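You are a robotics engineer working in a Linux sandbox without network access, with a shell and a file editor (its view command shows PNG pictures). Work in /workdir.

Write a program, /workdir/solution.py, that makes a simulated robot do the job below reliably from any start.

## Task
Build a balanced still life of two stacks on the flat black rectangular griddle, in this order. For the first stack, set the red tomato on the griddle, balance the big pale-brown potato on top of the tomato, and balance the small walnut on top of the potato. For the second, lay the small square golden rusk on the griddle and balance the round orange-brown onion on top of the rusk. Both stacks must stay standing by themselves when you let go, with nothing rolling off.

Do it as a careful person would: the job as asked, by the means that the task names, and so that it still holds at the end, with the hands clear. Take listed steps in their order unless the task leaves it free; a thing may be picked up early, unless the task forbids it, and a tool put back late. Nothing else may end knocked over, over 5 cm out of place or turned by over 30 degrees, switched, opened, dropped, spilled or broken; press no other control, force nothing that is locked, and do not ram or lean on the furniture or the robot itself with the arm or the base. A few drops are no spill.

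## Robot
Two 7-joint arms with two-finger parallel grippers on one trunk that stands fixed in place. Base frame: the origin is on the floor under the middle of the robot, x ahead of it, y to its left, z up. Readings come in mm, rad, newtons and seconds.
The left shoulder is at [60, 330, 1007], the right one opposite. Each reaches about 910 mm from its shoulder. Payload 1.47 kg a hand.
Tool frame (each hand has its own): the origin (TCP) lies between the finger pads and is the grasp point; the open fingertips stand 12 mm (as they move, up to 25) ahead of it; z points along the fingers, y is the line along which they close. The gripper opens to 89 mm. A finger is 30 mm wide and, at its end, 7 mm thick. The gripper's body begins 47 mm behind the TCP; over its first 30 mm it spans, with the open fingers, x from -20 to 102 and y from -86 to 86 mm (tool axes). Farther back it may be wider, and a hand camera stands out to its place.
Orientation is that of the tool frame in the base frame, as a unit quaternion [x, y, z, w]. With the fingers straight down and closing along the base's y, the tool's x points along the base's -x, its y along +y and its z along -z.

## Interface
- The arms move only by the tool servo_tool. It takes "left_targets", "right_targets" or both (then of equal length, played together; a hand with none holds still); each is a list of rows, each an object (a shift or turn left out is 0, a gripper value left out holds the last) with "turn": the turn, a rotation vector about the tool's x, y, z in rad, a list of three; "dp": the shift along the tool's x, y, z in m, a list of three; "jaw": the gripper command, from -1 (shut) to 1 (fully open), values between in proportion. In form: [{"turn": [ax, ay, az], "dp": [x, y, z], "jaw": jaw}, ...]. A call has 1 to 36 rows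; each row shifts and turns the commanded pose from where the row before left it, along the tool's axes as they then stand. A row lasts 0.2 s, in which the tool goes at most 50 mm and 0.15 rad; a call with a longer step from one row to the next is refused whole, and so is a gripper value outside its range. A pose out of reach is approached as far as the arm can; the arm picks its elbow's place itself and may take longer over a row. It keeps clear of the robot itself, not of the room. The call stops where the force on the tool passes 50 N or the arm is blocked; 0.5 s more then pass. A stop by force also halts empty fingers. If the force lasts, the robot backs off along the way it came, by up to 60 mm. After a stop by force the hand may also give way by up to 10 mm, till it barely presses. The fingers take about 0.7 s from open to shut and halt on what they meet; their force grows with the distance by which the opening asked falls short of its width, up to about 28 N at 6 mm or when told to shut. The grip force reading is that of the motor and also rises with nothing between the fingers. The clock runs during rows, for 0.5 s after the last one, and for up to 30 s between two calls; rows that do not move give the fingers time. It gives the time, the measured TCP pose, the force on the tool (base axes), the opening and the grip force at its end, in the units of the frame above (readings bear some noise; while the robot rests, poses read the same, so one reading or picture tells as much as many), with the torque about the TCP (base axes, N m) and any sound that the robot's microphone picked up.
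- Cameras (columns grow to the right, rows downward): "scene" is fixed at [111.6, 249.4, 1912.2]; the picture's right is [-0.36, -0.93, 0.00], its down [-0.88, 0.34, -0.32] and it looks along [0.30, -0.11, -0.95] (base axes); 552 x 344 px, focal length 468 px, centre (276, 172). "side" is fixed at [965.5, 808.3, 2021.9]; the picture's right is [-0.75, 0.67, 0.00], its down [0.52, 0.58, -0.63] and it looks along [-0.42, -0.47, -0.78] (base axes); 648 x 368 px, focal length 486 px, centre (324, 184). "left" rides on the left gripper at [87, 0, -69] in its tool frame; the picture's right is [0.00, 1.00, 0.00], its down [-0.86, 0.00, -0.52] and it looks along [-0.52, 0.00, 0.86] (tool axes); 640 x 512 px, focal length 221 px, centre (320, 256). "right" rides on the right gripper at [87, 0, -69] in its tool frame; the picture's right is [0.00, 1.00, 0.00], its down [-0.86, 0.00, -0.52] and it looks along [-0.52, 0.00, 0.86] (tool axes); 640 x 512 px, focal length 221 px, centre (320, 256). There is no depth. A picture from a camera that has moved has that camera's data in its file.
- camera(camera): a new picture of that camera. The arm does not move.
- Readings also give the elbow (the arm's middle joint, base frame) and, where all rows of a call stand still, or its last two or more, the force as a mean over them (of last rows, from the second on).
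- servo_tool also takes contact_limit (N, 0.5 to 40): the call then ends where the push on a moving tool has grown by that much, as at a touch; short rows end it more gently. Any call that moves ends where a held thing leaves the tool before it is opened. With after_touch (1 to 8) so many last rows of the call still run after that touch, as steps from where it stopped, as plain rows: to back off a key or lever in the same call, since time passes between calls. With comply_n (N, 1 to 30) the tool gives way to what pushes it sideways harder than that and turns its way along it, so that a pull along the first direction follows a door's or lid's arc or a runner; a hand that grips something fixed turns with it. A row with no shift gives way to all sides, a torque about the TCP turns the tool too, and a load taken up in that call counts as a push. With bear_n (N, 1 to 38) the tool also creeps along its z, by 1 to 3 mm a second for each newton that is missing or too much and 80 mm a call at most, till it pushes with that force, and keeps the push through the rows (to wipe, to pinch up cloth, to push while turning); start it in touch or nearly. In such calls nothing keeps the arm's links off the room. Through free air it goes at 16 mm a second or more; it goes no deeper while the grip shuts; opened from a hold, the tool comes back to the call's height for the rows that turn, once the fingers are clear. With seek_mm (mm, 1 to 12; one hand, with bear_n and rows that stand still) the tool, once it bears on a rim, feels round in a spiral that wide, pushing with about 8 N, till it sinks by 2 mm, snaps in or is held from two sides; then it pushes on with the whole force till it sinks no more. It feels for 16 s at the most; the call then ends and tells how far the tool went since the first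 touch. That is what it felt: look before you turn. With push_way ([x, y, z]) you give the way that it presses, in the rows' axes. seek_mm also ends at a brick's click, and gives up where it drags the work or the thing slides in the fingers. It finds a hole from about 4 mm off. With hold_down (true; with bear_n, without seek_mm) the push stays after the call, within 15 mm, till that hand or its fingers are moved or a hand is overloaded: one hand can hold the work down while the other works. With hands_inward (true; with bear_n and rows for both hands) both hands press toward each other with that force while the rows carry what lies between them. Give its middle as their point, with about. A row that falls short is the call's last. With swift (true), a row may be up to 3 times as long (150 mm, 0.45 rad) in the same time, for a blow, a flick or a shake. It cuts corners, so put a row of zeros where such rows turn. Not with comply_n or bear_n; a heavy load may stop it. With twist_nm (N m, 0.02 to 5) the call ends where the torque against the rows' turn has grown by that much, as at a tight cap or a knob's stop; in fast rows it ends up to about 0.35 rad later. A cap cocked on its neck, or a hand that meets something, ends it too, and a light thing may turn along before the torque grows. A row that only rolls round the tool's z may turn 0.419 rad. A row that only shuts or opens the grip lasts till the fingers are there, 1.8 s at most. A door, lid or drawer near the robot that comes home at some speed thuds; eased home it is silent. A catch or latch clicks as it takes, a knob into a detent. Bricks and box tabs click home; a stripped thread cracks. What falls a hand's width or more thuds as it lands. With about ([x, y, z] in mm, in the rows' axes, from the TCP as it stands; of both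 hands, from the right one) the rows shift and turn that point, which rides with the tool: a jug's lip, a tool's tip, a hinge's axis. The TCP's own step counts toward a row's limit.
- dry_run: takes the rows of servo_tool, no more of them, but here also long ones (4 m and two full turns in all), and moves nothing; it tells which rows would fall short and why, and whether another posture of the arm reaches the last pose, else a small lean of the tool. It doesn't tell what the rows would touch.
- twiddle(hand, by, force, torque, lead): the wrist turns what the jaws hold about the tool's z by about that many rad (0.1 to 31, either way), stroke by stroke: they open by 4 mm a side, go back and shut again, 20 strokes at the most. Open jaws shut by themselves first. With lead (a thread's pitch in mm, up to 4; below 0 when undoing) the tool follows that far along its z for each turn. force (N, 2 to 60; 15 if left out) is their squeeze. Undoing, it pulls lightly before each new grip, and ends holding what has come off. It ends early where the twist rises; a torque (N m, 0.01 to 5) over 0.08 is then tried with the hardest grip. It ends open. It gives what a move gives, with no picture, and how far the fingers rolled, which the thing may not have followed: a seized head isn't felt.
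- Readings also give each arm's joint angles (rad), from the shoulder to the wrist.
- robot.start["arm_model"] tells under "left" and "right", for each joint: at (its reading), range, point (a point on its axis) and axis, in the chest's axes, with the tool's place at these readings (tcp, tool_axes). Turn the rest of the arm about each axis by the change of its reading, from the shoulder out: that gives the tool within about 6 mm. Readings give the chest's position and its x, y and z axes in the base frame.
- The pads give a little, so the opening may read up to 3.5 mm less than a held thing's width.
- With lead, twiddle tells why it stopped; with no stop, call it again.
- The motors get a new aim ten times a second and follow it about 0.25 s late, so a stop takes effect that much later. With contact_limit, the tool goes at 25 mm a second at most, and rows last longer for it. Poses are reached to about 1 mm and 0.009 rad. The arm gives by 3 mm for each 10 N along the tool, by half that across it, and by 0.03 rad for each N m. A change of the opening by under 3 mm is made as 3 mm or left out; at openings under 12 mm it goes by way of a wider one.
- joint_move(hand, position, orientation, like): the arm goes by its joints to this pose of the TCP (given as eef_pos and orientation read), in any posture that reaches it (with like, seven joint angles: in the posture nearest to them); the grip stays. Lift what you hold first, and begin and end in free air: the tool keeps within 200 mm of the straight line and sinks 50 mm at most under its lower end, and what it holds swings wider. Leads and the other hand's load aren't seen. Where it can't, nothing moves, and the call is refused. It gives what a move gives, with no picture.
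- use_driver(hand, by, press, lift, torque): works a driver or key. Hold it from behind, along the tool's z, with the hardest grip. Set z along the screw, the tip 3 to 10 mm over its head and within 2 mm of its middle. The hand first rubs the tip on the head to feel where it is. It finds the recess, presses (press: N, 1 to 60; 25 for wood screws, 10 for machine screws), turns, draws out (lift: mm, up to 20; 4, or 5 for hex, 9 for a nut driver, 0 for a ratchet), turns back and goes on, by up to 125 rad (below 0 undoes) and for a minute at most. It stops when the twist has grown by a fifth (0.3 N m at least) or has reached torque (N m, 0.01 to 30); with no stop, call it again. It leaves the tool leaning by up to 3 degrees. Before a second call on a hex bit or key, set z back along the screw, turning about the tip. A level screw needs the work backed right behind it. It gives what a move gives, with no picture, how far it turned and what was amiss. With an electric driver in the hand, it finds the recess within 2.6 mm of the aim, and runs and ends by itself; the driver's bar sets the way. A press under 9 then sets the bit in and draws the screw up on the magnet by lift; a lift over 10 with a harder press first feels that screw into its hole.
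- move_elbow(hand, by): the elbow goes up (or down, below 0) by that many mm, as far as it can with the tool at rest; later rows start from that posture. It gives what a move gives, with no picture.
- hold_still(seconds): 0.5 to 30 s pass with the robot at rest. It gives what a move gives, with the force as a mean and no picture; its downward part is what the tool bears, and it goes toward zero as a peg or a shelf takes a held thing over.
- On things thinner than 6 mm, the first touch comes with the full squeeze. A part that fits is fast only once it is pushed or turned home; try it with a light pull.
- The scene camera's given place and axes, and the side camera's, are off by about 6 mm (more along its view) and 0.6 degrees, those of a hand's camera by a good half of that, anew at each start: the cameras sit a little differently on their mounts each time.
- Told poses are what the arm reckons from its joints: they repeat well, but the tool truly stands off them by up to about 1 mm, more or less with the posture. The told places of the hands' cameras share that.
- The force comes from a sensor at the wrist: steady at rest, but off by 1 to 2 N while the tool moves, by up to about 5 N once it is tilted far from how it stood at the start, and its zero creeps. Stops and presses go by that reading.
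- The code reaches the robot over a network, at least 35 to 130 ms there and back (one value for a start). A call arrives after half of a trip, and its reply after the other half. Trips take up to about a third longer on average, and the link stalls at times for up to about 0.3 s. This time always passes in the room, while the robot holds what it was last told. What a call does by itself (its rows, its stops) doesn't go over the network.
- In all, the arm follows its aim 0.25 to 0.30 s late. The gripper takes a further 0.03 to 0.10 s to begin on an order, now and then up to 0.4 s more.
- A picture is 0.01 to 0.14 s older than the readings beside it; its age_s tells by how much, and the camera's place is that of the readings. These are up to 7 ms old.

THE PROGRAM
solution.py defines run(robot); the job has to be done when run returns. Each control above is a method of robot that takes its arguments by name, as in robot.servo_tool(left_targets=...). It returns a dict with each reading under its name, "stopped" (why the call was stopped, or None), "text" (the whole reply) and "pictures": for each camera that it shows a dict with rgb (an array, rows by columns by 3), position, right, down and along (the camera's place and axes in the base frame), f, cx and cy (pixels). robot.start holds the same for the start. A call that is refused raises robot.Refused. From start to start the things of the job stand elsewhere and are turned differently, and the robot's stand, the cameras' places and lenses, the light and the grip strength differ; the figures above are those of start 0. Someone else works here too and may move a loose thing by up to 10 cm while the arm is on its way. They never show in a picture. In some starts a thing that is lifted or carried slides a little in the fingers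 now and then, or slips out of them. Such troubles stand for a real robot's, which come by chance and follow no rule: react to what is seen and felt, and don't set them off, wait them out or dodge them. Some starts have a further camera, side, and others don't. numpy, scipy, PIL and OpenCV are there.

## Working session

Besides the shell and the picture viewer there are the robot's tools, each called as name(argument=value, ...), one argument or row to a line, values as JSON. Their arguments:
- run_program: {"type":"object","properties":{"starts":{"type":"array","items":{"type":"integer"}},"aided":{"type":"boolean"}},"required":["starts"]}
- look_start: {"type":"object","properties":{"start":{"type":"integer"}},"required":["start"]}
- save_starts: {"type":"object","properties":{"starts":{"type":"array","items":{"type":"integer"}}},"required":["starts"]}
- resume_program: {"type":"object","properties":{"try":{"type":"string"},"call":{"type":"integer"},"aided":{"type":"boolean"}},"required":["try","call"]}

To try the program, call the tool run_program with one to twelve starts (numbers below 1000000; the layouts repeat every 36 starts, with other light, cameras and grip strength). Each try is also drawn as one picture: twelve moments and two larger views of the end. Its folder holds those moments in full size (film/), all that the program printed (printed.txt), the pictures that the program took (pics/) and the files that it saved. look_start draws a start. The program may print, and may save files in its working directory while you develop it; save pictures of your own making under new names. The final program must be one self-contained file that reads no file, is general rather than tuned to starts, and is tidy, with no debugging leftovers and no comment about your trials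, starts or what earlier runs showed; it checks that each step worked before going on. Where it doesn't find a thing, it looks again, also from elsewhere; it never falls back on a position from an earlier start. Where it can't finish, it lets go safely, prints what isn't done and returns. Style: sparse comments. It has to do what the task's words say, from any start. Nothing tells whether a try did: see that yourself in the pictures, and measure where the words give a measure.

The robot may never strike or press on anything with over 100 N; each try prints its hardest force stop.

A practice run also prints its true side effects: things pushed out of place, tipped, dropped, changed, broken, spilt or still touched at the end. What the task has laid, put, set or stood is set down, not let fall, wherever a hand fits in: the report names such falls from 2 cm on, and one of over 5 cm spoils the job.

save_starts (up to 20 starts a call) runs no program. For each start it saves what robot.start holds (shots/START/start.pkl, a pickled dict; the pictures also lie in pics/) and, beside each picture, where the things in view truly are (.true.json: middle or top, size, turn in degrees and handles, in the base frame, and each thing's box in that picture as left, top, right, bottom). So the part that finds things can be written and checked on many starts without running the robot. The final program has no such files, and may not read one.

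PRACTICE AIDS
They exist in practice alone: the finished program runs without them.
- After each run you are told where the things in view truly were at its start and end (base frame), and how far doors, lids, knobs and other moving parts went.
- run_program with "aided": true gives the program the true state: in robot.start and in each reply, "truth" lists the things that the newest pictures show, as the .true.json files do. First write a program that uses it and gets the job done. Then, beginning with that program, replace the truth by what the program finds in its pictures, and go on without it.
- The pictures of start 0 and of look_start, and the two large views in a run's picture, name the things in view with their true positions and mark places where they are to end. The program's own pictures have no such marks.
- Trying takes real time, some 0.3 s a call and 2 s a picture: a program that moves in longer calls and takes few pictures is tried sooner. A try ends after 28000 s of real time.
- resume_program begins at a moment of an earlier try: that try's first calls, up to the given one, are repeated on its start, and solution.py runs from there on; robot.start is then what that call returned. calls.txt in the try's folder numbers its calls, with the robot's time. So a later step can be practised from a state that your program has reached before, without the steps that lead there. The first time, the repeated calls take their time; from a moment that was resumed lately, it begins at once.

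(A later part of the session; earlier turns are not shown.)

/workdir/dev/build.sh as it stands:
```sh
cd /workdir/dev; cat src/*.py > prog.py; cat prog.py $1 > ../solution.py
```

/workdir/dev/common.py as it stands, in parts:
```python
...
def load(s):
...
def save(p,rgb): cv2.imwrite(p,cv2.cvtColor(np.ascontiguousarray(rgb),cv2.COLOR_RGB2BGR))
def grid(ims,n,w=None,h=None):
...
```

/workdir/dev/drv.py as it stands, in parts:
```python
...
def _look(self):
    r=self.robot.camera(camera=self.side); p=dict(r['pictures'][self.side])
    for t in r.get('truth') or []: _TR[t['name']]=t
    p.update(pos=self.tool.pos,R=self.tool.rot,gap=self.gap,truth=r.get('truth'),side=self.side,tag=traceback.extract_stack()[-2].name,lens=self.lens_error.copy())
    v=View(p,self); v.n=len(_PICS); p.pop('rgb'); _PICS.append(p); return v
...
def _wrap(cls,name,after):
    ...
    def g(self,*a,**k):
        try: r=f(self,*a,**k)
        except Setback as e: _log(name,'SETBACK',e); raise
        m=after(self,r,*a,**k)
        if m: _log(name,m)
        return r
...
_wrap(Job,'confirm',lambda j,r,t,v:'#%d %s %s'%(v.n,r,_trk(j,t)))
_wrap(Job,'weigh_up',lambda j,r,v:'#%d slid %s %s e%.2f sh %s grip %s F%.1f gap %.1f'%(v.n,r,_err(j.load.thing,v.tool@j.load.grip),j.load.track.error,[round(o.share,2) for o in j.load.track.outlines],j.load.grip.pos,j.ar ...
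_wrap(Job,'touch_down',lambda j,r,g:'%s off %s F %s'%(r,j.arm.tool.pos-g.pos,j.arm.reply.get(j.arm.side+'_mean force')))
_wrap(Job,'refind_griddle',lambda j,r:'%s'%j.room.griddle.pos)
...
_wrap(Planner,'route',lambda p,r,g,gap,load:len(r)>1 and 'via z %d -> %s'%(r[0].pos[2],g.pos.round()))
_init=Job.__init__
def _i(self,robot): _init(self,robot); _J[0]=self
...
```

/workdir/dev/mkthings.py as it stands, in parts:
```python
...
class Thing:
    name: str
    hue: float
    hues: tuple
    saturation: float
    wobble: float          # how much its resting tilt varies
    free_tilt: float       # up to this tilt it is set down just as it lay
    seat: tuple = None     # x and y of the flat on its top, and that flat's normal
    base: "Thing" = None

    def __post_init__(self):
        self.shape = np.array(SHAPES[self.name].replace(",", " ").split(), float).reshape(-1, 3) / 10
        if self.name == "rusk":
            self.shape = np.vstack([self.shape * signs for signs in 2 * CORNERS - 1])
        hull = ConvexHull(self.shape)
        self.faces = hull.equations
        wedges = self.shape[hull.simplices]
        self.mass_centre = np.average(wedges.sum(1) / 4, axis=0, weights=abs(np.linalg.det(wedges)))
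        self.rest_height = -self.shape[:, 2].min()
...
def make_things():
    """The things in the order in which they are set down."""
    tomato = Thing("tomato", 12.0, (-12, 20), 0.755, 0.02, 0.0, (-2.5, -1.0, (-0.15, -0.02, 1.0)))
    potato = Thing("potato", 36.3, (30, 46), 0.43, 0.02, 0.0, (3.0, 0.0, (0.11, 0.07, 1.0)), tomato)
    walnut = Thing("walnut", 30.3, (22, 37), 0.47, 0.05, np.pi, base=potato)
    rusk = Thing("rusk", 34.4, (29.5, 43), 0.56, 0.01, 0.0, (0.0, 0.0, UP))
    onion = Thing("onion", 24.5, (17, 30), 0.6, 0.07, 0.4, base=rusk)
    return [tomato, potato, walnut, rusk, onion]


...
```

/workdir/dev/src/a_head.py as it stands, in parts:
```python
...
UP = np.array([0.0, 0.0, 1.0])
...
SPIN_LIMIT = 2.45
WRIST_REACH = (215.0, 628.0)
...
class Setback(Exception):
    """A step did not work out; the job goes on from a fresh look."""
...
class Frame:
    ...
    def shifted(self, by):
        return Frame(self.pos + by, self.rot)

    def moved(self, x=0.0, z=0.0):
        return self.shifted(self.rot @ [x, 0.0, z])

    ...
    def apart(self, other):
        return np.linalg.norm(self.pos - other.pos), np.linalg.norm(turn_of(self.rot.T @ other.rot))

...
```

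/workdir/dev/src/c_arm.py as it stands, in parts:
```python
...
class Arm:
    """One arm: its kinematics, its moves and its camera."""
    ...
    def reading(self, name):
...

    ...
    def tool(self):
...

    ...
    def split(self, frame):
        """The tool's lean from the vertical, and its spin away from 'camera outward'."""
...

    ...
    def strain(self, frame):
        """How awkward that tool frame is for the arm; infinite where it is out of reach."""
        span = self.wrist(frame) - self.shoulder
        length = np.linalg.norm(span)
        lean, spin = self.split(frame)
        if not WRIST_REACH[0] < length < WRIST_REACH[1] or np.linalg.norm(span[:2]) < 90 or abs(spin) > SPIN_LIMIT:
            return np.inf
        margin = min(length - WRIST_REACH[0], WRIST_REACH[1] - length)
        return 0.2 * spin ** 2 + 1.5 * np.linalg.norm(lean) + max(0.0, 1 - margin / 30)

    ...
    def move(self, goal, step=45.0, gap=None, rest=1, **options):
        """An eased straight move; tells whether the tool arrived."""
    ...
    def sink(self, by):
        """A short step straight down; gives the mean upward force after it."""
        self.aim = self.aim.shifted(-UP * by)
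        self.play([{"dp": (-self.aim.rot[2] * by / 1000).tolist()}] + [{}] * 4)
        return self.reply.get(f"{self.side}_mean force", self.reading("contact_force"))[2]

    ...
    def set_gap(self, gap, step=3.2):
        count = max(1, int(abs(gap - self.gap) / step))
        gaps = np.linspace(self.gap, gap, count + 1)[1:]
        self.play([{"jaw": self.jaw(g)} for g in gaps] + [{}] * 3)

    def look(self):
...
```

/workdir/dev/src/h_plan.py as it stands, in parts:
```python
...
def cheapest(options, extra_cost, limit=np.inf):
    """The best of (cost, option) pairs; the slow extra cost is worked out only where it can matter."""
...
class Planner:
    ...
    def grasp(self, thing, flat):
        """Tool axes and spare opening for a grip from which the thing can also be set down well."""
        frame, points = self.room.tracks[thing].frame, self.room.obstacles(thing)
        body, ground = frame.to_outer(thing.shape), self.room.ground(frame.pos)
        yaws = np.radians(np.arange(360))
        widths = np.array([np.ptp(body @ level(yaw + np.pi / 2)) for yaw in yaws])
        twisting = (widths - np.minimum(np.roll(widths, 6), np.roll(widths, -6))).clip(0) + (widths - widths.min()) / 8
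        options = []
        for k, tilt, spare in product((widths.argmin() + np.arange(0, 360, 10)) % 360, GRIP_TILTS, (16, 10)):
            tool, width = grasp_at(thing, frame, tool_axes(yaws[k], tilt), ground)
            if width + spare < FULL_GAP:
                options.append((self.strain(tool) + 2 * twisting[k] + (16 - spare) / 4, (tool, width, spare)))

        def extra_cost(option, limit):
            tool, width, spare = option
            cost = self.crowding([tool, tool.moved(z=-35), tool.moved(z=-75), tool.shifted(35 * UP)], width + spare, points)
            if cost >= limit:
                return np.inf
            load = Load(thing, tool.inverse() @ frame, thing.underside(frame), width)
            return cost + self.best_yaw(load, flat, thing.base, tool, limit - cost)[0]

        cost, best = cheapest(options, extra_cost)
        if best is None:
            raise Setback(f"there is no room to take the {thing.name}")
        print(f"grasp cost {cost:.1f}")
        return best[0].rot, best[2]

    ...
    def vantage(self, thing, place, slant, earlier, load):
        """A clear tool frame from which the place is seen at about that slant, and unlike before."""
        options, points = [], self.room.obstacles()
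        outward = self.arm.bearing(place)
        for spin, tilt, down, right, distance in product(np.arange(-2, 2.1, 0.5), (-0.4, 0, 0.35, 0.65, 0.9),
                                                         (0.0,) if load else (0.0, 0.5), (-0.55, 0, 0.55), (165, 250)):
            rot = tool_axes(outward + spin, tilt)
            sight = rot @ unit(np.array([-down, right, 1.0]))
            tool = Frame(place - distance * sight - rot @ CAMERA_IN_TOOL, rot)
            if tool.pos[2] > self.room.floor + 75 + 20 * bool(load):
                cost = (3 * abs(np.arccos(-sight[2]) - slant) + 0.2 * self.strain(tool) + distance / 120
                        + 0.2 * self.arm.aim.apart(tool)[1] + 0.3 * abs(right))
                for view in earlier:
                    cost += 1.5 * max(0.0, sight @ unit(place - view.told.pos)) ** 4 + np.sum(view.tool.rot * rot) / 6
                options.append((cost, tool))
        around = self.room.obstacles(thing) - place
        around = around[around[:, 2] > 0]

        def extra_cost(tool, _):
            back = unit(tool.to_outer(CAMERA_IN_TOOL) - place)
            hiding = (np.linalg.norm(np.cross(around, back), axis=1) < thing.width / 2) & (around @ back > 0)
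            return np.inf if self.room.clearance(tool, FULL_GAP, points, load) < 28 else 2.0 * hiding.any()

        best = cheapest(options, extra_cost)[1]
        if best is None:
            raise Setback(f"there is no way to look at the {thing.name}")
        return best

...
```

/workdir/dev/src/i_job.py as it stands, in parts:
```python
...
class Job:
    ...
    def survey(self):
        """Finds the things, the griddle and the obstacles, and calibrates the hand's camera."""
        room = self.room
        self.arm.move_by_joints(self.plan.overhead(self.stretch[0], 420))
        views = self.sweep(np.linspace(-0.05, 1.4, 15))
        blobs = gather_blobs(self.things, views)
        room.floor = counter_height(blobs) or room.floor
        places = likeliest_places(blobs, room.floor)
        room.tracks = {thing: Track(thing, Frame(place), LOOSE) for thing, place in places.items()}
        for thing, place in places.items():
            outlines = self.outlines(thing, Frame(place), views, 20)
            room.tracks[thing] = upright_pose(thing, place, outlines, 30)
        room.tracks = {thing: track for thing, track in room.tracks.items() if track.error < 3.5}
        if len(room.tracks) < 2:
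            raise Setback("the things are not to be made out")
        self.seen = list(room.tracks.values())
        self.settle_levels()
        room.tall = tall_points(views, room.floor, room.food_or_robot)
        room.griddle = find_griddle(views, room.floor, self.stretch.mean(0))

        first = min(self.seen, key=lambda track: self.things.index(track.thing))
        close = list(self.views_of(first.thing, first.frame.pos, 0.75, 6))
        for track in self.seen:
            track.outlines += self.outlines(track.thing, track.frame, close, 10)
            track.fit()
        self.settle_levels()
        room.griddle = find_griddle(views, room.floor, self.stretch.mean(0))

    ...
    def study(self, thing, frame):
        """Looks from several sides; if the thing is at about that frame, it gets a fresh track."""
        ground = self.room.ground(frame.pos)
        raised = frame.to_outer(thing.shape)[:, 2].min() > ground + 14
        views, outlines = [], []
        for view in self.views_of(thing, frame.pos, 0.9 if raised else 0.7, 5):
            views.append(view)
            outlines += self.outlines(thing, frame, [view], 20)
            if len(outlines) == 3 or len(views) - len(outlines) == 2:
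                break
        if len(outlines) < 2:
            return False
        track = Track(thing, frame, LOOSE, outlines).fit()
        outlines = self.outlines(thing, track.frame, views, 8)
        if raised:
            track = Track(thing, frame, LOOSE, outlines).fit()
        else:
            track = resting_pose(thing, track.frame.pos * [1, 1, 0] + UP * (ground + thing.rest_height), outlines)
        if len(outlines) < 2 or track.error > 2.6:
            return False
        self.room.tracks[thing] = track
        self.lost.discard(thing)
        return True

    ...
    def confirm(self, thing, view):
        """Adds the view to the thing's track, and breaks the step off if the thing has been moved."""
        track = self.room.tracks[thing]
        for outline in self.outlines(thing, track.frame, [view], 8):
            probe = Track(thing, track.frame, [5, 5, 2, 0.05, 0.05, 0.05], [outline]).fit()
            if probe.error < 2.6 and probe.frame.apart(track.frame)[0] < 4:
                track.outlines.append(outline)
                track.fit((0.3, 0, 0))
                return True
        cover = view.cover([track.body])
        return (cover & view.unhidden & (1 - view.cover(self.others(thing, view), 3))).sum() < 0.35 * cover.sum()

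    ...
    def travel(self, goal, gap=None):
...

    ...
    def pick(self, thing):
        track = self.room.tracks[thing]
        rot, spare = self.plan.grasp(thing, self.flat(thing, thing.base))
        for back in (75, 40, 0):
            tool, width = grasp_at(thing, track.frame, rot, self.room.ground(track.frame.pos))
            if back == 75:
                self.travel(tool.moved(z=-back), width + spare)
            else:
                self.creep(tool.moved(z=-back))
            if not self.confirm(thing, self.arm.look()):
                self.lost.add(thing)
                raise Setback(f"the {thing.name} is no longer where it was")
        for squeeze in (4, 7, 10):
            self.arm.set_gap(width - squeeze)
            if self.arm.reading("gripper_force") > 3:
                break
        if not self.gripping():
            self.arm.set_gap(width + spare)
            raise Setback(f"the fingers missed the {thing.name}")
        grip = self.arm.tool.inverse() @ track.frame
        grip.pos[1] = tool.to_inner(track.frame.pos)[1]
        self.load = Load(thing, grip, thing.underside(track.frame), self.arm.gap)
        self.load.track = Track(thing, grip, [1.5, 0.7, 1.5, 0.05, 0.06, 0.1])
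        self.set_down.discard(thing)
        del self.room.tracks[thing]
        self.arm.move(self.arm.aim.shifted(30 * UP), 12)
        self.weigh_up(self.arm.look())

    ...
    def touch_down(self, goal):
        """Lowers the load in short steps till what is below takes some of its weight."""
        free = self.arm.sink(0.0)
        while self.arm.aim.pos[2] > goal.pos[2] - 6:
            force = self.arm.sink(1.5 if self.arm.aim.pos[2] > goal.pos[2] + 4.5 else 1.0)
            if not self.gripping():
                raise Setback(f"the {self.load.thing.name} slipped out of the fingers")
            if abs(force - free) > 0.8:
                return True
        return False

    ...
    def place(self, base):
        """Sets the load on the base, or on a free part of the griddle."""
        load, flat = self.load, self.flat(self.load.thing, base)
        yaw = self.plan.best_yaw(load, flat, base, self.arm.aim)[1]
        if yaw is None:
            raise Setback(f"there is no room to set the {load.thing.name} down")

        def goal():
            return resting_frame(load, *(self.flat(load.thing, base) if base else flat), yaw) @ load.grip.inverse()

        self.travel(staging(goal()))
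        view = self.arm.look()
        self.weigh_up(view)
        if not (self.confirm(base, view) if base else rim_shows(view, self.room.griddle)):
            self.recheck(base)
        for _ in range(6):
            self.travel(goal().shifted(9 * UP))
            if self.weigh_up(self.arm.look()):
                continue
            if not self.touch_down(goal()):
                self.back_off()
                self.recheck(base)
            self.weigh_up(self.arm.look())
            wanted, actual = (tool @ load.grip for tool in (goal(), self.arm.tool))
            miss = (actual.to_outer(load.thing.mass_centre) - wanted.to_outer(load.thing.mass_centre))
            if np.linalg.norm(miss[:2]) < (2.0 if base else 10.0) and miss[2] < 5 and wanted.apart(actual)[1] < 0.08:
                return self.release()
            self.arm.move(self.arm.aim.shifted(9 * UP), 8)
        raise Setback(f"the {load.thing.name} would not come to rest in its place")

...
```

View /workdir/dev/v.png

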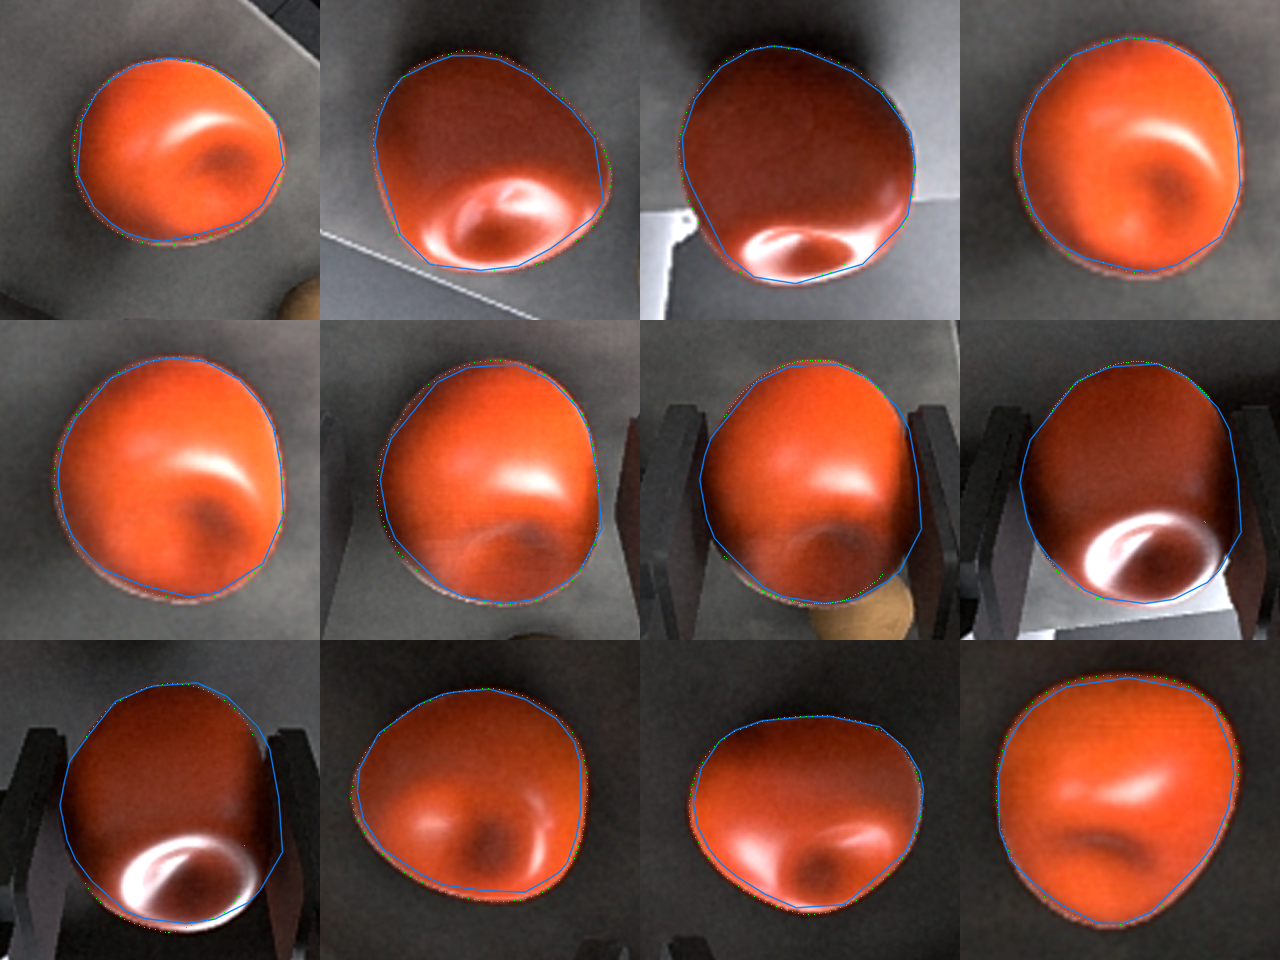

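```bash
cd /workdir/dev; python - <<'E'
def sub(p,*pairs):
    s=open(p).read()
    for a,b in pairs:
        assert a in s,(p,a)
        s=s.replace(a,b)
    open(p,'w').write(s)
sub('src/c_arm.py',('''        if not WRIST_REACH[0] < length < WRIST_REACH[1] or np.linalg.norm(span[:2]) < 90 or abs(spin) > SPIN_LIMIT:
            return np.inf
        margin = min(length - WRIST_REACH[0], WRIST_REACH[1] - length)
''','''        radius = min(np.linalg.norm((frame.moved(z=z).pos - self.shoulder)[:2]) for z in (0, -247))
        margin = min(length - WRIST_REACH[0], WRIST_REACH[1] - length, radius - 175)
        if margin < 0 or abs(spin) > SPIN_LIMIT:
            return np.inf
'''),('[{}] * 4)\n        return self.reply.get','[{}] * 3)\n        return self.reply.get'))
sub('src/i_job.py',
('''        for squeeze in (4, 7, 10):
            self.arm.set_gap(width - squeeze)
            if self.arm.reading("gripper_force") > 3:
                break
''','''        # The fingers make no step under 3 mm, so each firmer try begins a little wider.
        for squeeze in (1.5, 2.7, 3.9, 5.5, 8.0) if thing.soft else (4.0, 7.5):
            if self.arm.gap < width - squeeze + 3.2:
                self.arm.set_gap(self.arm.gap + 3.3)
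            self.arm.set_gap(width - squeeze)
            if self.arm.reading("gripper_force") > 3.2:
                break
'''),
('''            self.travel(goal().shifted(9 * UP))''','''            self.travel(goal().shifted(6.5 * UP))'''),
('self.arm.move(self.arm.aim.shifted(9 * UP), 8)','self.arm.move(self.arm.aim.shifted(6.5 * UP), 8)'),
('self.arm.sink(1.5 if self.arm.aim.pos[2] > goal.pos[2] + 4.5 else 1.0)','self.arm.sink(2.0 if self.arm.aim.pos[2] > goal.pos[2] + 4.0 else 1.0)'),
('first.frame.pos, 0.75, 6)','first.frame.pos, 0.75, 5)'),
('track.error > 2.6','track.error > 3.0'),('probe.error < 2.6','probe.error < 3.0'))
sub('mkthings.py',('    base: "Thing" = None\n','    base: "Thing" = None\n    soft: bool = False\n'),
('0.755, 0.02, 0.0, (-2.5, -1.0, (-0.15, -0.02, 1.0)))','0.755, 0.01, 0.0, (-2.5, -1.0, (-0.15, -0.02, 1.0)), soft=True)'))
sub('src/h_plan.py',('        print(f"grasp cost {cost:.1f}")\n',''),('+ 0.2 * self.arm.aim.apart(tool)[1]','+ 0.3 * self.arm.aim.apart(tool)[1]'),('        cost, best = cheapest(options, extra_cost)\n        if best is None:\n            raise Setback(f"there is no room to take','        best = cheapest(options, extra_cost)[1]\n        if best is None:\n            raise Setback(f"there is no room to take'))
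sub('drv.py',('_init=Job','''_wrap(Arm,'move',lambda a,r,g,*x,**k:(not r) and 'FAIL %s lean %s spin %.1f off %s J %s | %s'%(g.pos.round(),a.split(g)[0],a.split(g)[1],a.tool.pos-g.pos,a.reading('joint angles'),[l for l in a.reply['text'].split('\\n') if not l.startswith(('left_','right_','chest','clock'))]))
_FS=[]
_sink=Arm.sink
def _s(self,by): f=_sink(self,by); _FS.append(f); return f
Arm.sink=_s
_wrap(Arm,'set_gap',lambda a,r,g,*x:'%.1f -> %.1f F %.1f'%(g,a.gap,a.reading('gripper_force')))
_init=Job'''),("j.arm.reply.get(j.arm.side+'_mean force')))","(np.array(_FS),_FS.clear())[0]))"),('[round(o.share,2) for o in j.load.track.outlines]',"' '.join('%.2f'%o.share for o in j.load.track.outlines)"),
("p.update(pos=","p.update(J=self.reading('joint angles'),held=_J[0].load and _J[0].load.thing.name,pos="))
open('sub.py','w').write('''def sub(p,*pairs):
    s=open(p).read()
    for a,b in pairs:
        assert a in s,(p,a)
        s=s.replace(a,b)
    open(p,'w').write(s)
''')
E
python mkthings.py; sh build.sh drv.py; python -c "import prog"
```

```text
(no output)
```

run_program(
  starts=[0,1,2,3,4,5,8,9,15,21,25,29],
  aided=true,
)

```text
start 0: the simulator could not run this start; take another

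start 1: the simulator could not run this start; take another

start 2: the simulator could not run this start; take another

start 3: the simulator could not run this start; take another

start 4: the simulator could not run this start; take another

start 5: the simulator could not run this start; take another

start 8: the simulator could not run this start; take another

start 9: the simulator could not run this start; take another

start 15: the program did not end by itself; ended at 114 s after 70 calls; force stops 0; side effects: tomato is still touched; picture: runs/015_start15/film.png
truly, at the start (base frame, mm): tomato middle [362.0, -50.0, 911.0], turned 33.0 degrees; iron griddle middle [557.0, -220.0, 901.0], turned -45.0 degrees; potato middle [275.0, -111.0, 914.0], turned -99.0 degrees; walnut middle [430.0, 49.0, 905.0], turned -45.0 degrees; hard rusk middle [793.0, -221.0, 902.0], turned -153.0 degrees; onion middle [859.0, -304.0, 920.0], turned -112.0 degrees; roaster lid middle [628.0, 91.0, 1005.0], turned 155.0 degrees; oval roaster middle [628.0, 91.0, 923.0], turned 155.0 degrees
truly, at the end (base frame, mm): tomato middle [431.0, -173.0, 956.0], turned 103.0 degrees; iron griddle middle [557.0, -220.0, 901.0], turned -45.0 degrees; potato middle [275.0, -111.0, 914.0], turned -99.0 degrees; walnut middle [430.0, 49.0, 905.0], turned -45.0 degrees; hard rusk middle [793.0, -221.0, 902.0], turned -153.0 degrees; onion middle [859.0, -304.0, 920.0], turned -112.0 degrees; roaster lid middle [628.0, 91.0, 1005.0], turned 155.0 degrees; oval roaster middle [628.0, 91.0, 923.0], turned 155.0 degrees; front left ring knob middle [403.0, -487.0, 745.0], turned to -0.0 degrees (shut 0.0, open 180.0); back left ring knob middle [350.0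, -540.0, 745.0], turned to -0.0 degrees (shut 0.0, open 180.0)
truly, parts that move: front left ring knob turns from 0 (shut) to 180 (open) degrees: -0 at the start, -0 to -0 on the way, -0 at the end; cooker igniter button slides from 0 (shut) to 5 (open) mm: -0 at the start, -0 to -0 on the way, -0 at the end; back left ring knob turns from 0 (shut) to 180 (open) degrees: -0 at the start, -0 to -0 on the way, -0 at the end

start 21: the simulator could not run this start; take another

start 25: the simulator could not run this start; take another

start 29: the simulator could not run this start; take another
```

```bash
cd /workdir/runs; ls -d 015*; for d in 015*; do echo $d $(ls $d | tr '\n' ' ') $(ls $d/pics 2>/dev/null| wc -l); tail -1 $d/log.txt 2>/dev/null| cut -c1-150; done; cat /sys/fs/cgroup/memory.events /sys/fs/cgroup/memory.max /sys/fs/cgroup/memory.peak 2>/dev/null; dmesg 2>/dev/null | tail -5; free -m; df -h /workdir | tail -1; ps aux --sort=-rss | head -5 | cut -c1-160; cat 015_start15/printed.txt
```

```text
015_start0
015_start1
015_start15
015_start2
015_start21
015_start25
015_start29
015_start3
015_start4
015_start5
015_start8
015_start9
015_start0 log.txt pics printed.txt room.pkl solution.py 100
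2834  213 weigh_up #44 slid False at [424. 146. 961.] err [0.6 0.2 0.3] dyaw 0 tilt 8/8 e1.45 sh 0.47 0.28 grip [-0.2  0.1  6.2] F17.1 gap 58.4
015_start1 log.txt pics printed.txt room.pkl solution.py 100
2803  195 weigh_up #44 slid False at [487. 192. 961.] err [-0.2 -0.7  0.5] dyaw 0 tilt 7/8 e0.90 sh 0.46 0.25 grip [-1.3  0.9  5. ] F27.5 gap 56.4
015_start15 calls.txt film film.png log.txt pics printed.txt room.pkl solution.py 68
 223  109 route via z 972 -> [ 433. -172.  966.]
015_start2 log.txt pics printed.txt room.pkl solution.py 116
 459  225 step potato stands True
015_start21 log.txt pics printed.txt room.pkl solution.py 108
2848  213 route via z 991 -> [446. 235. 976.]
015_start25 log.txt pics printed.txt room.pkl solution.py 104
2806  214 weigh_up #46 slid False at [441. 176. 963.] err [ 0.4 -0.1  2.6] dyaw 0 tilt 8/8 e0.42 sh 0.43 0.28 grip [-2.9  0.4  5.2] F16.4 gap 56.9
015_start29 log.txt pics printed.txt room.pkl solution.py 122
2880  235 confirm #55 True potato at [ 511. -108.  960.] err [-0.8 -0.9 -0.5] dyaw 0 tilt 9/9 n4 e1.01
015_start3 log.txt pics printed.txt room.pkl solution.py 102
2786  186 weigh_up #45 slid False at [436. 177. 962.] err [-0.5  0.4  0.9] dyaw 0 tilt 8/7 e0.73 sh 0.52 0.36 grip [-2.1 -0.   6.1] F18.0 gap 58.4
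015_start4 log.txt pics printed.txt room.pkl solution.py 114
 631  255 move FAIL [ -20.  336. 1107.] lean [-0.1 -0.9  0. ] spin -3.1 off [190.6 -59.4 -86.2] J [ 0.7 -1.7  0.1  2.9 -0.1  1.7 -0.8] | ["left joints
015_start5 log.txt pics printed.txt room.pkl solution.py 112
2871  227 grasp walnut spin -79 tilt -17 spare 16 flat [432.9 186.8 983.3]
015_start8 log.txt pics printed.txt room.pkl solution.py 106
2833  209 weigh_up #47 slid False at [429. 237. 961.] err [ 0.3  0.4 -0.2] dyaw 0 tilt 8/8 e0.72 sh 0.47 0.28 grip [0.9 0.6 5.3] F17.2 gap 57.0
015_start9 log.txt pics printed.txt room.pkl solution.py 94
2792  194 route via z 990 -> [ 472.  234. 1004.]
               total        used        free      shared  buff/cache   available
Mem:            3984         294        3771          13          84        3690
Swap:              0           0           0
/dev/vda        252G  2.8G   79G   4% /
USER       PID %CPU %MEM    VSZ   RSS TTY      STAT START   TIME COMMAND
root         1  0.2  0.3  65200 13352 ?        S<Ll 09:19   1:03 /process_api --firecracker-init --addr 0.0.0.0:2024 --max-ws-buffer-size 32768 --block-local-co
agent     4462  0.0  0.1   7112  4236 ?        R    15:15   0:00 ps aux --sort=-rss
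agent     4464  0.0  0.0   7696  3404 ?        S    15:15   0:00 cut -c1-160
```

```bash
cd /workdir/runs; grep -h "FAIL\|SETBACK" 015*/log.txt | cut -c1-130 | head -20; echo; tail -22 015_start4/log.txt | cut -c1-170;  grep FAIL 015_start4/log.txt | head -1 | cut -c130-900; for d in 015*; do echo $d $(grep -h "settle" $d/log.txt | tail -1 | cut -c24-) $(grep -h "survey" $d/log.txt | cut -c24-); grep "touch_down" $d/log.txt | cut -c22-; done
```

```text
 631  255 move FAIL [ -20.  336. 1107.] lean [-0.1 -0.9  0. ] spin -3.1 off [190.6 -59.4 -86.2] J [ 0.7 -1.7  0.1  2.9 -0.1  1.7 -

 312  154 step tomato stands True
 327  163 route via z 991 -> [296.  52. 977.]
 335  167 study #39 True potato at [329. 120. 914.] err [ 0.2 -0.7 -0.4] dyaw 0 tilt 0/0 n3 e1.02
 336  167 grasp potato spin 46 tilt 0 spare 16 flat [488.2 206.6 936.8]
 336  167 route via z 991 -> [330. 120. 994.]
 342  170 confirm #40 True potato at [329. 120. 914.] err [ 0.2 -0.7 -0.4] dyaw 0 tilt 0/0 n4 e1.13
 347  172 confirm #41 True potato at [329. 120. 914.] err [ 0.2 -0.7 -0.4] dyaw 0 tilt 0/0 n5 e1.05
 351  175 confirm #42 True potato at [329. 120. 914.] err [ 0.2 -0.7 -0.4] dyaw 0 tilt 0/0 n6 e1.01
 356  178 set_gap 55.2 -> 56.9 F 17.2
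 361  180 weigh_up #43 slid False at [329. 119. 944.] err [0.4 0.2 0.1] dyaw 0 tilt 1/0 e0.44 sh 0.49 grip [-0.9  0.2  4.6] F17.7 gap 56.9
 361  180 route via z 988 -> [ 522.  251. 1001.]
 379  187 weigh_up #44 slid False at [522. 250. 996.] err [-0.2 -0.6 -0.6] dyaw 0 tilt 8/7 e0.61 sh 0.49 0.50 grip [-0.3  0.5  4.4] F18.3 gap 56.9
 379  187 confirm #44 True tomato at [488. 204. 916.] err [ 0.1 -1.2  0.5] dyaw 4 tilt 0/7 n4 e1.79
 383  188 weigh_up #45 slid False at [489. 206. 968.] err [-0.7 -1.2  0.1] dyaw 0 tilt 8/7 e0.60 sh 0.50 0.29 grip [0.1 0.5 3.9] F17.6 gap 56.9
 407  199 touch_down True off [ 0.1 -0.4 -0.9] F [-1.5 -1.5 -1.6 -1.6 -1.6 -1.6  0.6]
 408  199 weigh_up #46 slid False at [489. 206. 961.] err [-0.7 -1.2 -0.3] dyaw 0 tilt 8/7 e0.59 sh 0.50 0.29 grip [0.1 0.6 4.1] F17.6 gap 56.9
 418  206 release done
 440  218 study #49 True potato at [492. 207. 960.] err [-0.2 -0.1  0.1] dyaw 0 tilt 9/9 n3 e1.20
 440  218 step potato stands True
 440  218 route via z 1007 -> [258. 265. 967.]
 458  227 study #51 False walnut at [319. 310. 904.] err [-4.1 72.1 -1.2] dyaw -4 tilt 3/0 n11 e0.87
 631  255 move FAIL [ -20.  336. 1107.] lean [-0.1 -0.9  0. ] spin -3.1 off [190.6 -59.4 -86.2] J [ 0.7 -1.7  0.1  2.9 -0.1  1.7 -0.8] | ["left joints allow a turn about 
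-0.8] | ["left joints allow a turn about the tool's z of: [0.0, -2.094]"]
015_start0 floor 890.7 lens [ 0.3 1.2 -0.2 2. -0.1 -3.3 0.6] e (array([ -1.5, -1.7, -10.3]), np.float64(3.5))
True off [-0.3  0.2 -0. ] F [-0.6 -0.5 -0.6 -0.6 -0.6  1.5]
True off [-0.3 -0.3 -2. ] F [-1.2 -1.3 -1.2 -1.3 -1.3 -1.3 -1.2  0.4]
015_start1 floor 889.6 lens [-1.3 1.3 2.8 2.8 5.1 0.7 1.4] e (array([ -1.2, -2.2, -11.4]), np.float64(0.0))
True off [2.  1.  2.9] F [-0.5 -0.6 -0.3  1.4]
True off [ 1.3 -1.  -1.9] F [-1.6 -1.7 -1.4 -1.4 -1.4 -1.4 -1.1  0.4]
015_start15 floor 889.7 lens [ 3.3 0.8 2. 1.9 -0.2 0.8 1.1] e (array([ -1.8, 1.7, -11.3]), np.float64(135.0))
015_start2 floor 890.0 lens [-0.2 -2.9 -1.8 8.2 -1.2 -4.5 1.3] e (array([ -0.5, -2.2, -11. ]), np.float64(0.0))
True off [ 1.1 -0.   4.6] F [-0.6 -0.2  3.3]
True off [0.2 0.1 5.1] F [-0.5  0.9]
True off [ 0.5 -0.6  4.9] F [-0.4  1.6]
True off [ 0.6 -0.7 -2.4] F [-1.3 -1.3 -1.2 -1.3 -1.2 -1.3 -1.3  0.4]
015_start21 floor 888.6 lens [-0.5 0.6 1.6 1.7 1.4 1.6 1.4] e (array([ -1.2, -0.9, -12.4]), np.float64(0.0))
True off [ 0.6 -0.5  0.4] F [-1.  -0.9 -0.8 -0.8 -0.5 -0.5  1.9]
True off [ 0.3 -0.6 -1.7] F [-2.2 -2.3 -2.2 -2.1 -2.1 -2.1 -2.1 -1.4]
015_start25 floor 891.7 lens [-0.8 -0.5 -4.2 4.1 2.1 -7.4 0.1] e (array([-0.8, -3.3, -9.3]), np.float64(0.0))
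True off [ 0.8 -0.1  1.6] F [-0.8 -0.6 -0.7 -0.7  1.1]
True off [ 0.4 -0.1  1. ] F [-0.8 -0.9 -0.7 -0.6  1.2]
True off [ 0.3 -0.2 -1.7] F [-1.6 -1.6 -1.5 -1.4 -1.4 -1.4 -0.8  1.1]
015_start29 floor 889.3 lens [-5.5 0.8 1.2 -2.5 1.1 -2.1 0.9] e (array([ -3.2, 0.9, -11.7]), np.float64(135.0))
True off [-0.4 -0.1  1.3] F [-0.6 -0.6 -0.6  0.5]
True off [-1.3 -1.  -2.2] F [-1.7 -1.5 -1.4 -1.3 -1.4 -1.2  0.9]
015_start3 floor 890.8 lens [ 1. 1.8 1.3 -2.5 -2.1 -1.6 0.2] e (array([ 0.1, -1. , -10.2]), np.float64(0.0))
True off [ 1.  -0.2  3.4] F [-0.5 -0.3  2.3]
True off [ 1.3 -0.4 -2.4] F [-1.5 -1.4 -1.4 -1.3 -1.4 -1.3 -1.3 -1.3  0.3]
015_start4 floor 888.2 lens [ 0.9 1.6 -3.1 -4. 2.2 -3.4 1.2] e (array([ -1.9, -1.8, -12.8]), np.float64(0.0))
True off [ 1.1 -0.8  1.8] F [-0.6 -0.6  1.4]
True off [ 0.1 -0.3  2.5] F [-0.7 -0.7  0.7]
True off [ 0.1 -0.4 -0.9] F [-1.5 -1.5 -1.6 -1.6 -1.6 -1.6  0.6]
015_start5 floor 890.7 lens [-0.4 0.4 3.5 1.1 4.3 -1.3 1.4] e (array([ -0.5, 0.4, -10.3]), np.float64(0.0))
True off [ 0.3 -1.1  1.7] F [-0.8 -0.8 -0.8 -0.6  1.3]
True off [ 0.5 -0.8 -1.7] F [-1.7 -1.8 -1.7 -1.8 -1.9 -1.6 -1.5 -0.4]
015_start8 floor 888.5 lens [-2. 0.1 0.7 4.8 6.2 -2.8 2.7] e (array([ -0.1, -1.2, -12.5]), np.float64(0.0))
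True off [1.4 2.8 2.4] F [-0.3 -0.6  0.1  2.3]
True off [-0.4  1.2  2.5] F [-0.2 -0.2  0.7]
True off [-0.4  1.  -1.1] F [-1.2 -1.2 -1.2 -1.2 -1.3 -1.3  0. ]
015_start9 floor 892.0 lens [-0.5 -0.6 6.3 2.8 1.5 -5.1 -0.4] e (array([-0.8, 0.1, -9. ]), np.float64(0.0))
True off [-0.1 -0.4 -0.1] F [-0.9 -0.9 -0.8 -0.6 -0.8 -0.8  1.5]
```

```bash
cd /workdir/runs; grep -h "set_gap" 015*/log.txt | cut -c19- | tr '\n' ';'; echo; grep "weigh_up" 015*/log.txt | grep -v "slid False.*e[01]\.[0-7]" | cut -c5-170 | head -30; grep "study\|confirm" 015*/log.txt | grep -v "True.*e[01]\.[0-9]" | cut -c5-150 | head -20
```

```text
41.3 -> 42.4 F 2.1;45.7 -> 46.4 F 0.1;40.1 -> 41.6 F 5.0;54.9 -> 58.4 F 17.4;41.3 -> 42.8 F 3.6;55.0 -> 56.8 F 17.6;41.2 -> 43.2 F 4.0;45.4 -> 46.4 F 1.4;49.7 -> 50.0 F 0.0;44.2 -> 46.0 F 2.6;49.3 -> 49.6 F 0.0;43.0 -> 44.8 F 5.6;55.0 -> 58.8 F 17.3;45.3 -> 45.5 F 3.8;73.8 -> 77.6 F 17.1;45.4 -> 46.4 F 0.5;49.7 -> 49.9 F 0.1;44.2 -> 45.6 F 3.5;55.1 -> 58.3 F 17.4;41.3 -> 43.5 F 3.7;55.0 -> 56.8 F 17.3;30.1 -> 34.0 F 17.7;41.3 -> 43.2 F 4.8;55.1 -> 58.4 F 18.0;45.6 -> 46.8 F 2.9;50.1 -> 50.4 F 0.2;44.4 -> 46.4 F 4.6;55.2 -> 56.9 F 17.2;41.3 -> 42.8 F 4.3;55.0 -> 56.9 F 17.2;45.3 -> 46.1 F 3.2;49.4 -> 49.9 F 0.1;44.1 -> 45.4 F 4.1;55.0 -> 57.0 F 17.4;41.3 -> 43.2 F 5.3;55.1 -> 57.2 F 18.4;
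start0/log.txt: 270  132 weigh_up #30 slid False at [427. 150. 923.] err [0.4 0.6 0.6] dyaw 2 tilt 0/7 e1.85 sh 0.40 0.56 grip [ 2.1 -1.9 15.1] F3.8 gap 41.9
start0/log.txt: 293  140 weigh_up #31 slid False at [428. 149. 917.] err [0.9 0.4 1.9] dyaw 1 tilt 1/7 e2.09 sh 0.56 0.47 grip [ 2.5 -1.9 14.1] F3.9 gap 41.9
start1/log.txt:2803  195 weigh_up #44 slid False at [487. 192. 961.] err [-0.2 -0.7  0.5] dyaw 0 tilt 7/8 e0.90 sh 0.46 0.25 grip [-1.3  0.9  5. ] F27.5 gap 56.4
start2/log.txt: 241  120 weigh_up #29 slid True at [454. 253. 951.] err [1.1 1.7 2.5] dyaw 7 tilt 7/12 e1.20 sh 0.54 grip [ 3.7 -1.2 13.6] F5.8 gap 44.8
start21/log.txt: 240  114 weigh_up #30 slid False at [439. 233. 921.] err [ 0.1  0.2 -0.2] dyaw 0 tilt 0/10 e1.95 sh 0.62 0.55 grip [-0.2  0.1 14.3] F3.2 gap 45.5
start21/log.txt: 399  191 weigh_up #44 slid False at [442. 233. 961.] err [-0.5  0.3 -0. ] dyaw -1 tilt 7/9 e0.82 sh 0.56 0.38 grip [ 0.9 -1.5  1. ] F17.3 gap 77.6
start25/log.txt: 239  115 weigh_up #30 slid False at [440. 175. 924.] err [0.9 0.4 3.7] dyaw 0 tilt 1/10 e2.03 sh 0.54 0.54 grip [ 1.4  0.4 13.1] F3.4 gap 45.6
start25/log.txt: 258  122 weigh_up #31 slid False at [440. 174. 917.] err [ 0.8 -1.2  2.3] dyaw -1 tilt 4/9 e2.14 sh 0.54 0.56 grip [ 0.4  1.1 14.4] F3.0 gap 45.6
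start25/log.txt: 269  124 weigh_up #32 slid False at [440. 175. 924.] err [ 0.8 -0.8  1.8] dyaw 0 tilt 0/13 e1.81 sh 0.56 0.56 grip [ 0.4  0.9 14.7] F3.1 gap 45.6
start25/log.txt: 381  181 weigh_up #44 slid True at [ 482.  217. 1000.] err [ 0.6 -0.2  2.4] dyaw 0 tilt 7/7 e0.36 sh 0.43 grip [-2.8  0.2  5.1] F15.8 gap 57.1
start29/log.txt: 329  167 weigh_up #41 slid False at [344. -57. 944.] err [-1.7 -1.1 -0.3] dyaw -2 tilt 1/0 e0.83 sh 0.45 grip [-2.   0.3  8.1] F17.5 gap 56.8
start29/log.txt: 469  230 weigh_up #54 slid False at [464.  83. 933.] err [-0.9 -0.1 -1.7] dyaw 0 tilt 2/0 e0.99 sh 0.58 grip [ 2.2  0.3 21.2] F18.2 gap 34.0
start3/log.txt: 236  115 weigh_up #30 slid True at [442. 179. 926.] err [3.5 0.1 5.2] dyaw 0 tilt 2/6 e1.28 sh 0.57 grip [ 3.  -1.5 11.5] F4.5 gap 43.2
start5/log.txt: 214  108 weigh_up #28 slid False at [243. 192. 943.] err [ 1.6 -1.7  1.7] dyaw -1 tilt 1/8 e0.92 sh 0.56 grip [ 1.1 -1.6 14.4] F4.3 gap 42.8
start8/log.txt: 278  133 weigh_up #32 slid True at [438. 240. 920.] err [-0.5  0.7 -0.1] dyaw 28 tilt 30/16 e0.98 sh 0.53 grip [-0.  -1.4 14.7] F3.0 gap 45.4
start9/log.txt: 251  130 weigh_up #28 slid False at [249. 202. 943.] err [0.8 0.4 1.6] dyaw 0 tilt 1/7 e0.88 sh 0.48 grip [ 1.   1.6 15.7] F4.7 gap 43.2
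start9/log.txt: 265  136 weigh_up #29 slid False at [385. 198. 952.] err [1.  0.4 1.1] dyaw 0 tilt 0/8 e0.81 sh 0.48 0.53 grip [ 1.   1.6 15.5] F4.5 gap 43.2
start9/log.txt: 269  137 weigh_up #30 slid False at [439. 187. 924.] err [1.2 0.4 2.6] dyaw 0 tilt 0/8 e0.92 sh 0.53 0.63 grip [ 1.2  1.6 15. ] F4.8 gap 43.2
start0/log.txt: 332  161 study #34 True tomato at [426. 149. 917.] err [-0.4  0.3  1.9] dyaw 1 tilt 0/7 n3 e2.22
start0/log.txt: 400  197 confirm #42 True tomato at [426. 149. 917.] err [-0.5  0.1  2. ] dyaw 1 tilt 0/7 n4 e2.28
start1/log.txt: 189   89 study #24 True tomato at [302. 215. 913.] err [-0.2 -0.2  1.9] dyaw 0 tilt 0/7 n3 e2.38
start15/log.txt: 208  103 confirm #26 True tomato at [361. -49. 913.] err [-1.1  0.8  1.7] dyaw 1 tilt 0/7 n5 e2.12
start2/log.txt: 193  100 confirm #25 True tomato at [349. 278. 912.] err [-0.1  0.3  1.5] dyaw 0 tilt 0/7 n4 e2.04
start2/log.txt: 325  156 study #38 True tomato at [488. 292. 916.] err [-0.9 -1.1  1.5] dyaw 0 tilt 0/7 n3 e2.35
start21/log.txt: 185   91 study #24 True tomato at [444.  90. 912.] err [-1.1  0.5  0.5] dyaw 0 tilt 0/7 n3 e2.11
start21/log.txt: 299  142 study #34 True tomato at [439. 232. 916.] err [ 0.4 -0.3  1. ] dyaw 0 tilt 1/7 n3 e2.20
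start21/log.txt: 368  178 confirm #42 True tomato at [440. 232. 916.] err [ 0.6 -0.3  1.3] dyaw 1 tilt 0/7 n4 e2.00
start21/log.txt: 425  205 study #46 False potato at [442. 233. 961.] err [-35.5  67.3  43. ] dyaw 43 tilt 7/146 n0 einf
start25/log.txt: 183   91 study #24 True tomato at [293. 179. 914.] err [ 0.4 -0.7  3.5] dyaw 1 tilt 0/7 n3 e2.34
start3/log.txt: 290  143 study #35 True tomato at [436. 180. 918.] err [-0.6  0.7  2.8] dyaw 1 tilt 0/7 n3 e2.06
start3/log.txt: 342  171 confirm #43 True tomato at [437. 180. 918.] err [-0.5  0.8  3.1] dyaw 1 tilt 0/7 n4 e2.10
start4/log.txt: 458  227 study #51 False walnut at [319. 310. 904.] err [-4.1 72.1 -1.2] dyaw -4 tilt 3/0 n11 e0.87
start5/log.txt: 290  143 study #34 True tomato at [437. 190. 917.] err [-0.3  0.9  2.4] dyaw -1 tilt 1/7 n3 e2.00
```

```bash
cd /workdir/runs; grep -A16 "grasp potato" 015_start21/log.txt | cut -c6-150; cd ../dev; python - <<'E'
from common import *
import re,os
F=[f for f in sorted(glob.glob('/workdir/runs/015_start21/pics/*.png')) if re.search('(left|right).png',f) and not os.path.basename(f).startswith('000')]
save('v.png',grid([cv2.imread(F[n])[...,::-1] for n in (38,40,42,44,45,46)],3,533,427))
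E
```

```text
 159 grasp potato spin 60 tilt 0 spare 10 flat [439.6 234.  937.5]
 166 confirm #38 True potato at [288. 144. 914.] err [-0.6 -0.2 -0. ] dyaw 0 tilt 0/0 n4 e1.10
 169 confirm #39 True potato at [288. 144. 914.] err [-0.7 -0.2 -0.1] dyaw 0 tilt 0/0 n5 e0.98
 171 confirm #40 True potato at [288. 144. 914.] err [-0.8 -0.1 -0.1] dyaw 0 tilt 1/0 n6 e1.08
 174 set_gap 73.8 -> 77.6 F 17.1
 175 weigh_up #41 slid False at [288. 143. 944.] err [-0.9  0.4 -0.5] dyaw -2 tilt 2/0 e0.66 sh 0.56 grip [ 0.8 -1.6  1.1] F17.5 gap 77.6
 178 weigh_up #42 slid False at [388. 246. 998.] err [-0.5  0.5 -0.5] dyaw -2 tilt 7/9 e0.78 sh 0.56 0.54 grip [ 1.  -1.5  1. ] F17.1 gap 77.6
 178 confirm #42 True tomato at [440. 232. 916.] err [ 0.6 -0.3  1.3] dyaw 1 tilt 0/7 n4 e2.00
 179 weigh_up #43 slid False at [441. 234. 969.] err [-0.7  0.7 -0.2] dyaw -1 tilt 7/9 e0.79 sh 0.56 0.38 grip [ 0.8 -1.6  1.1] F17.7 gap 77.6
 191 touch_down True off [ 0.3 -0.6 -1.7] F [-2.2 -2.3 -2.2 -2.1 -2.1 -2.1 -2.1 -1.4]
 191 weigh_up #44 slid False at [442. 233. 961.] err [-0.5  0.3 -0. ] dyaw -1 tilt 7/9 e0.82 sh 0.56 0.38 grip [ 0.9 -1.5  1. ] F17.3 gap 77.6
 198 release done
 205 study #46 False potato at [442. 233. 961.] err [-35.5  67.3  43. ] dyaw 43 tilt 7/146 n0 einf
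 213 route via z 991 -> [446. 235. 976.]
```

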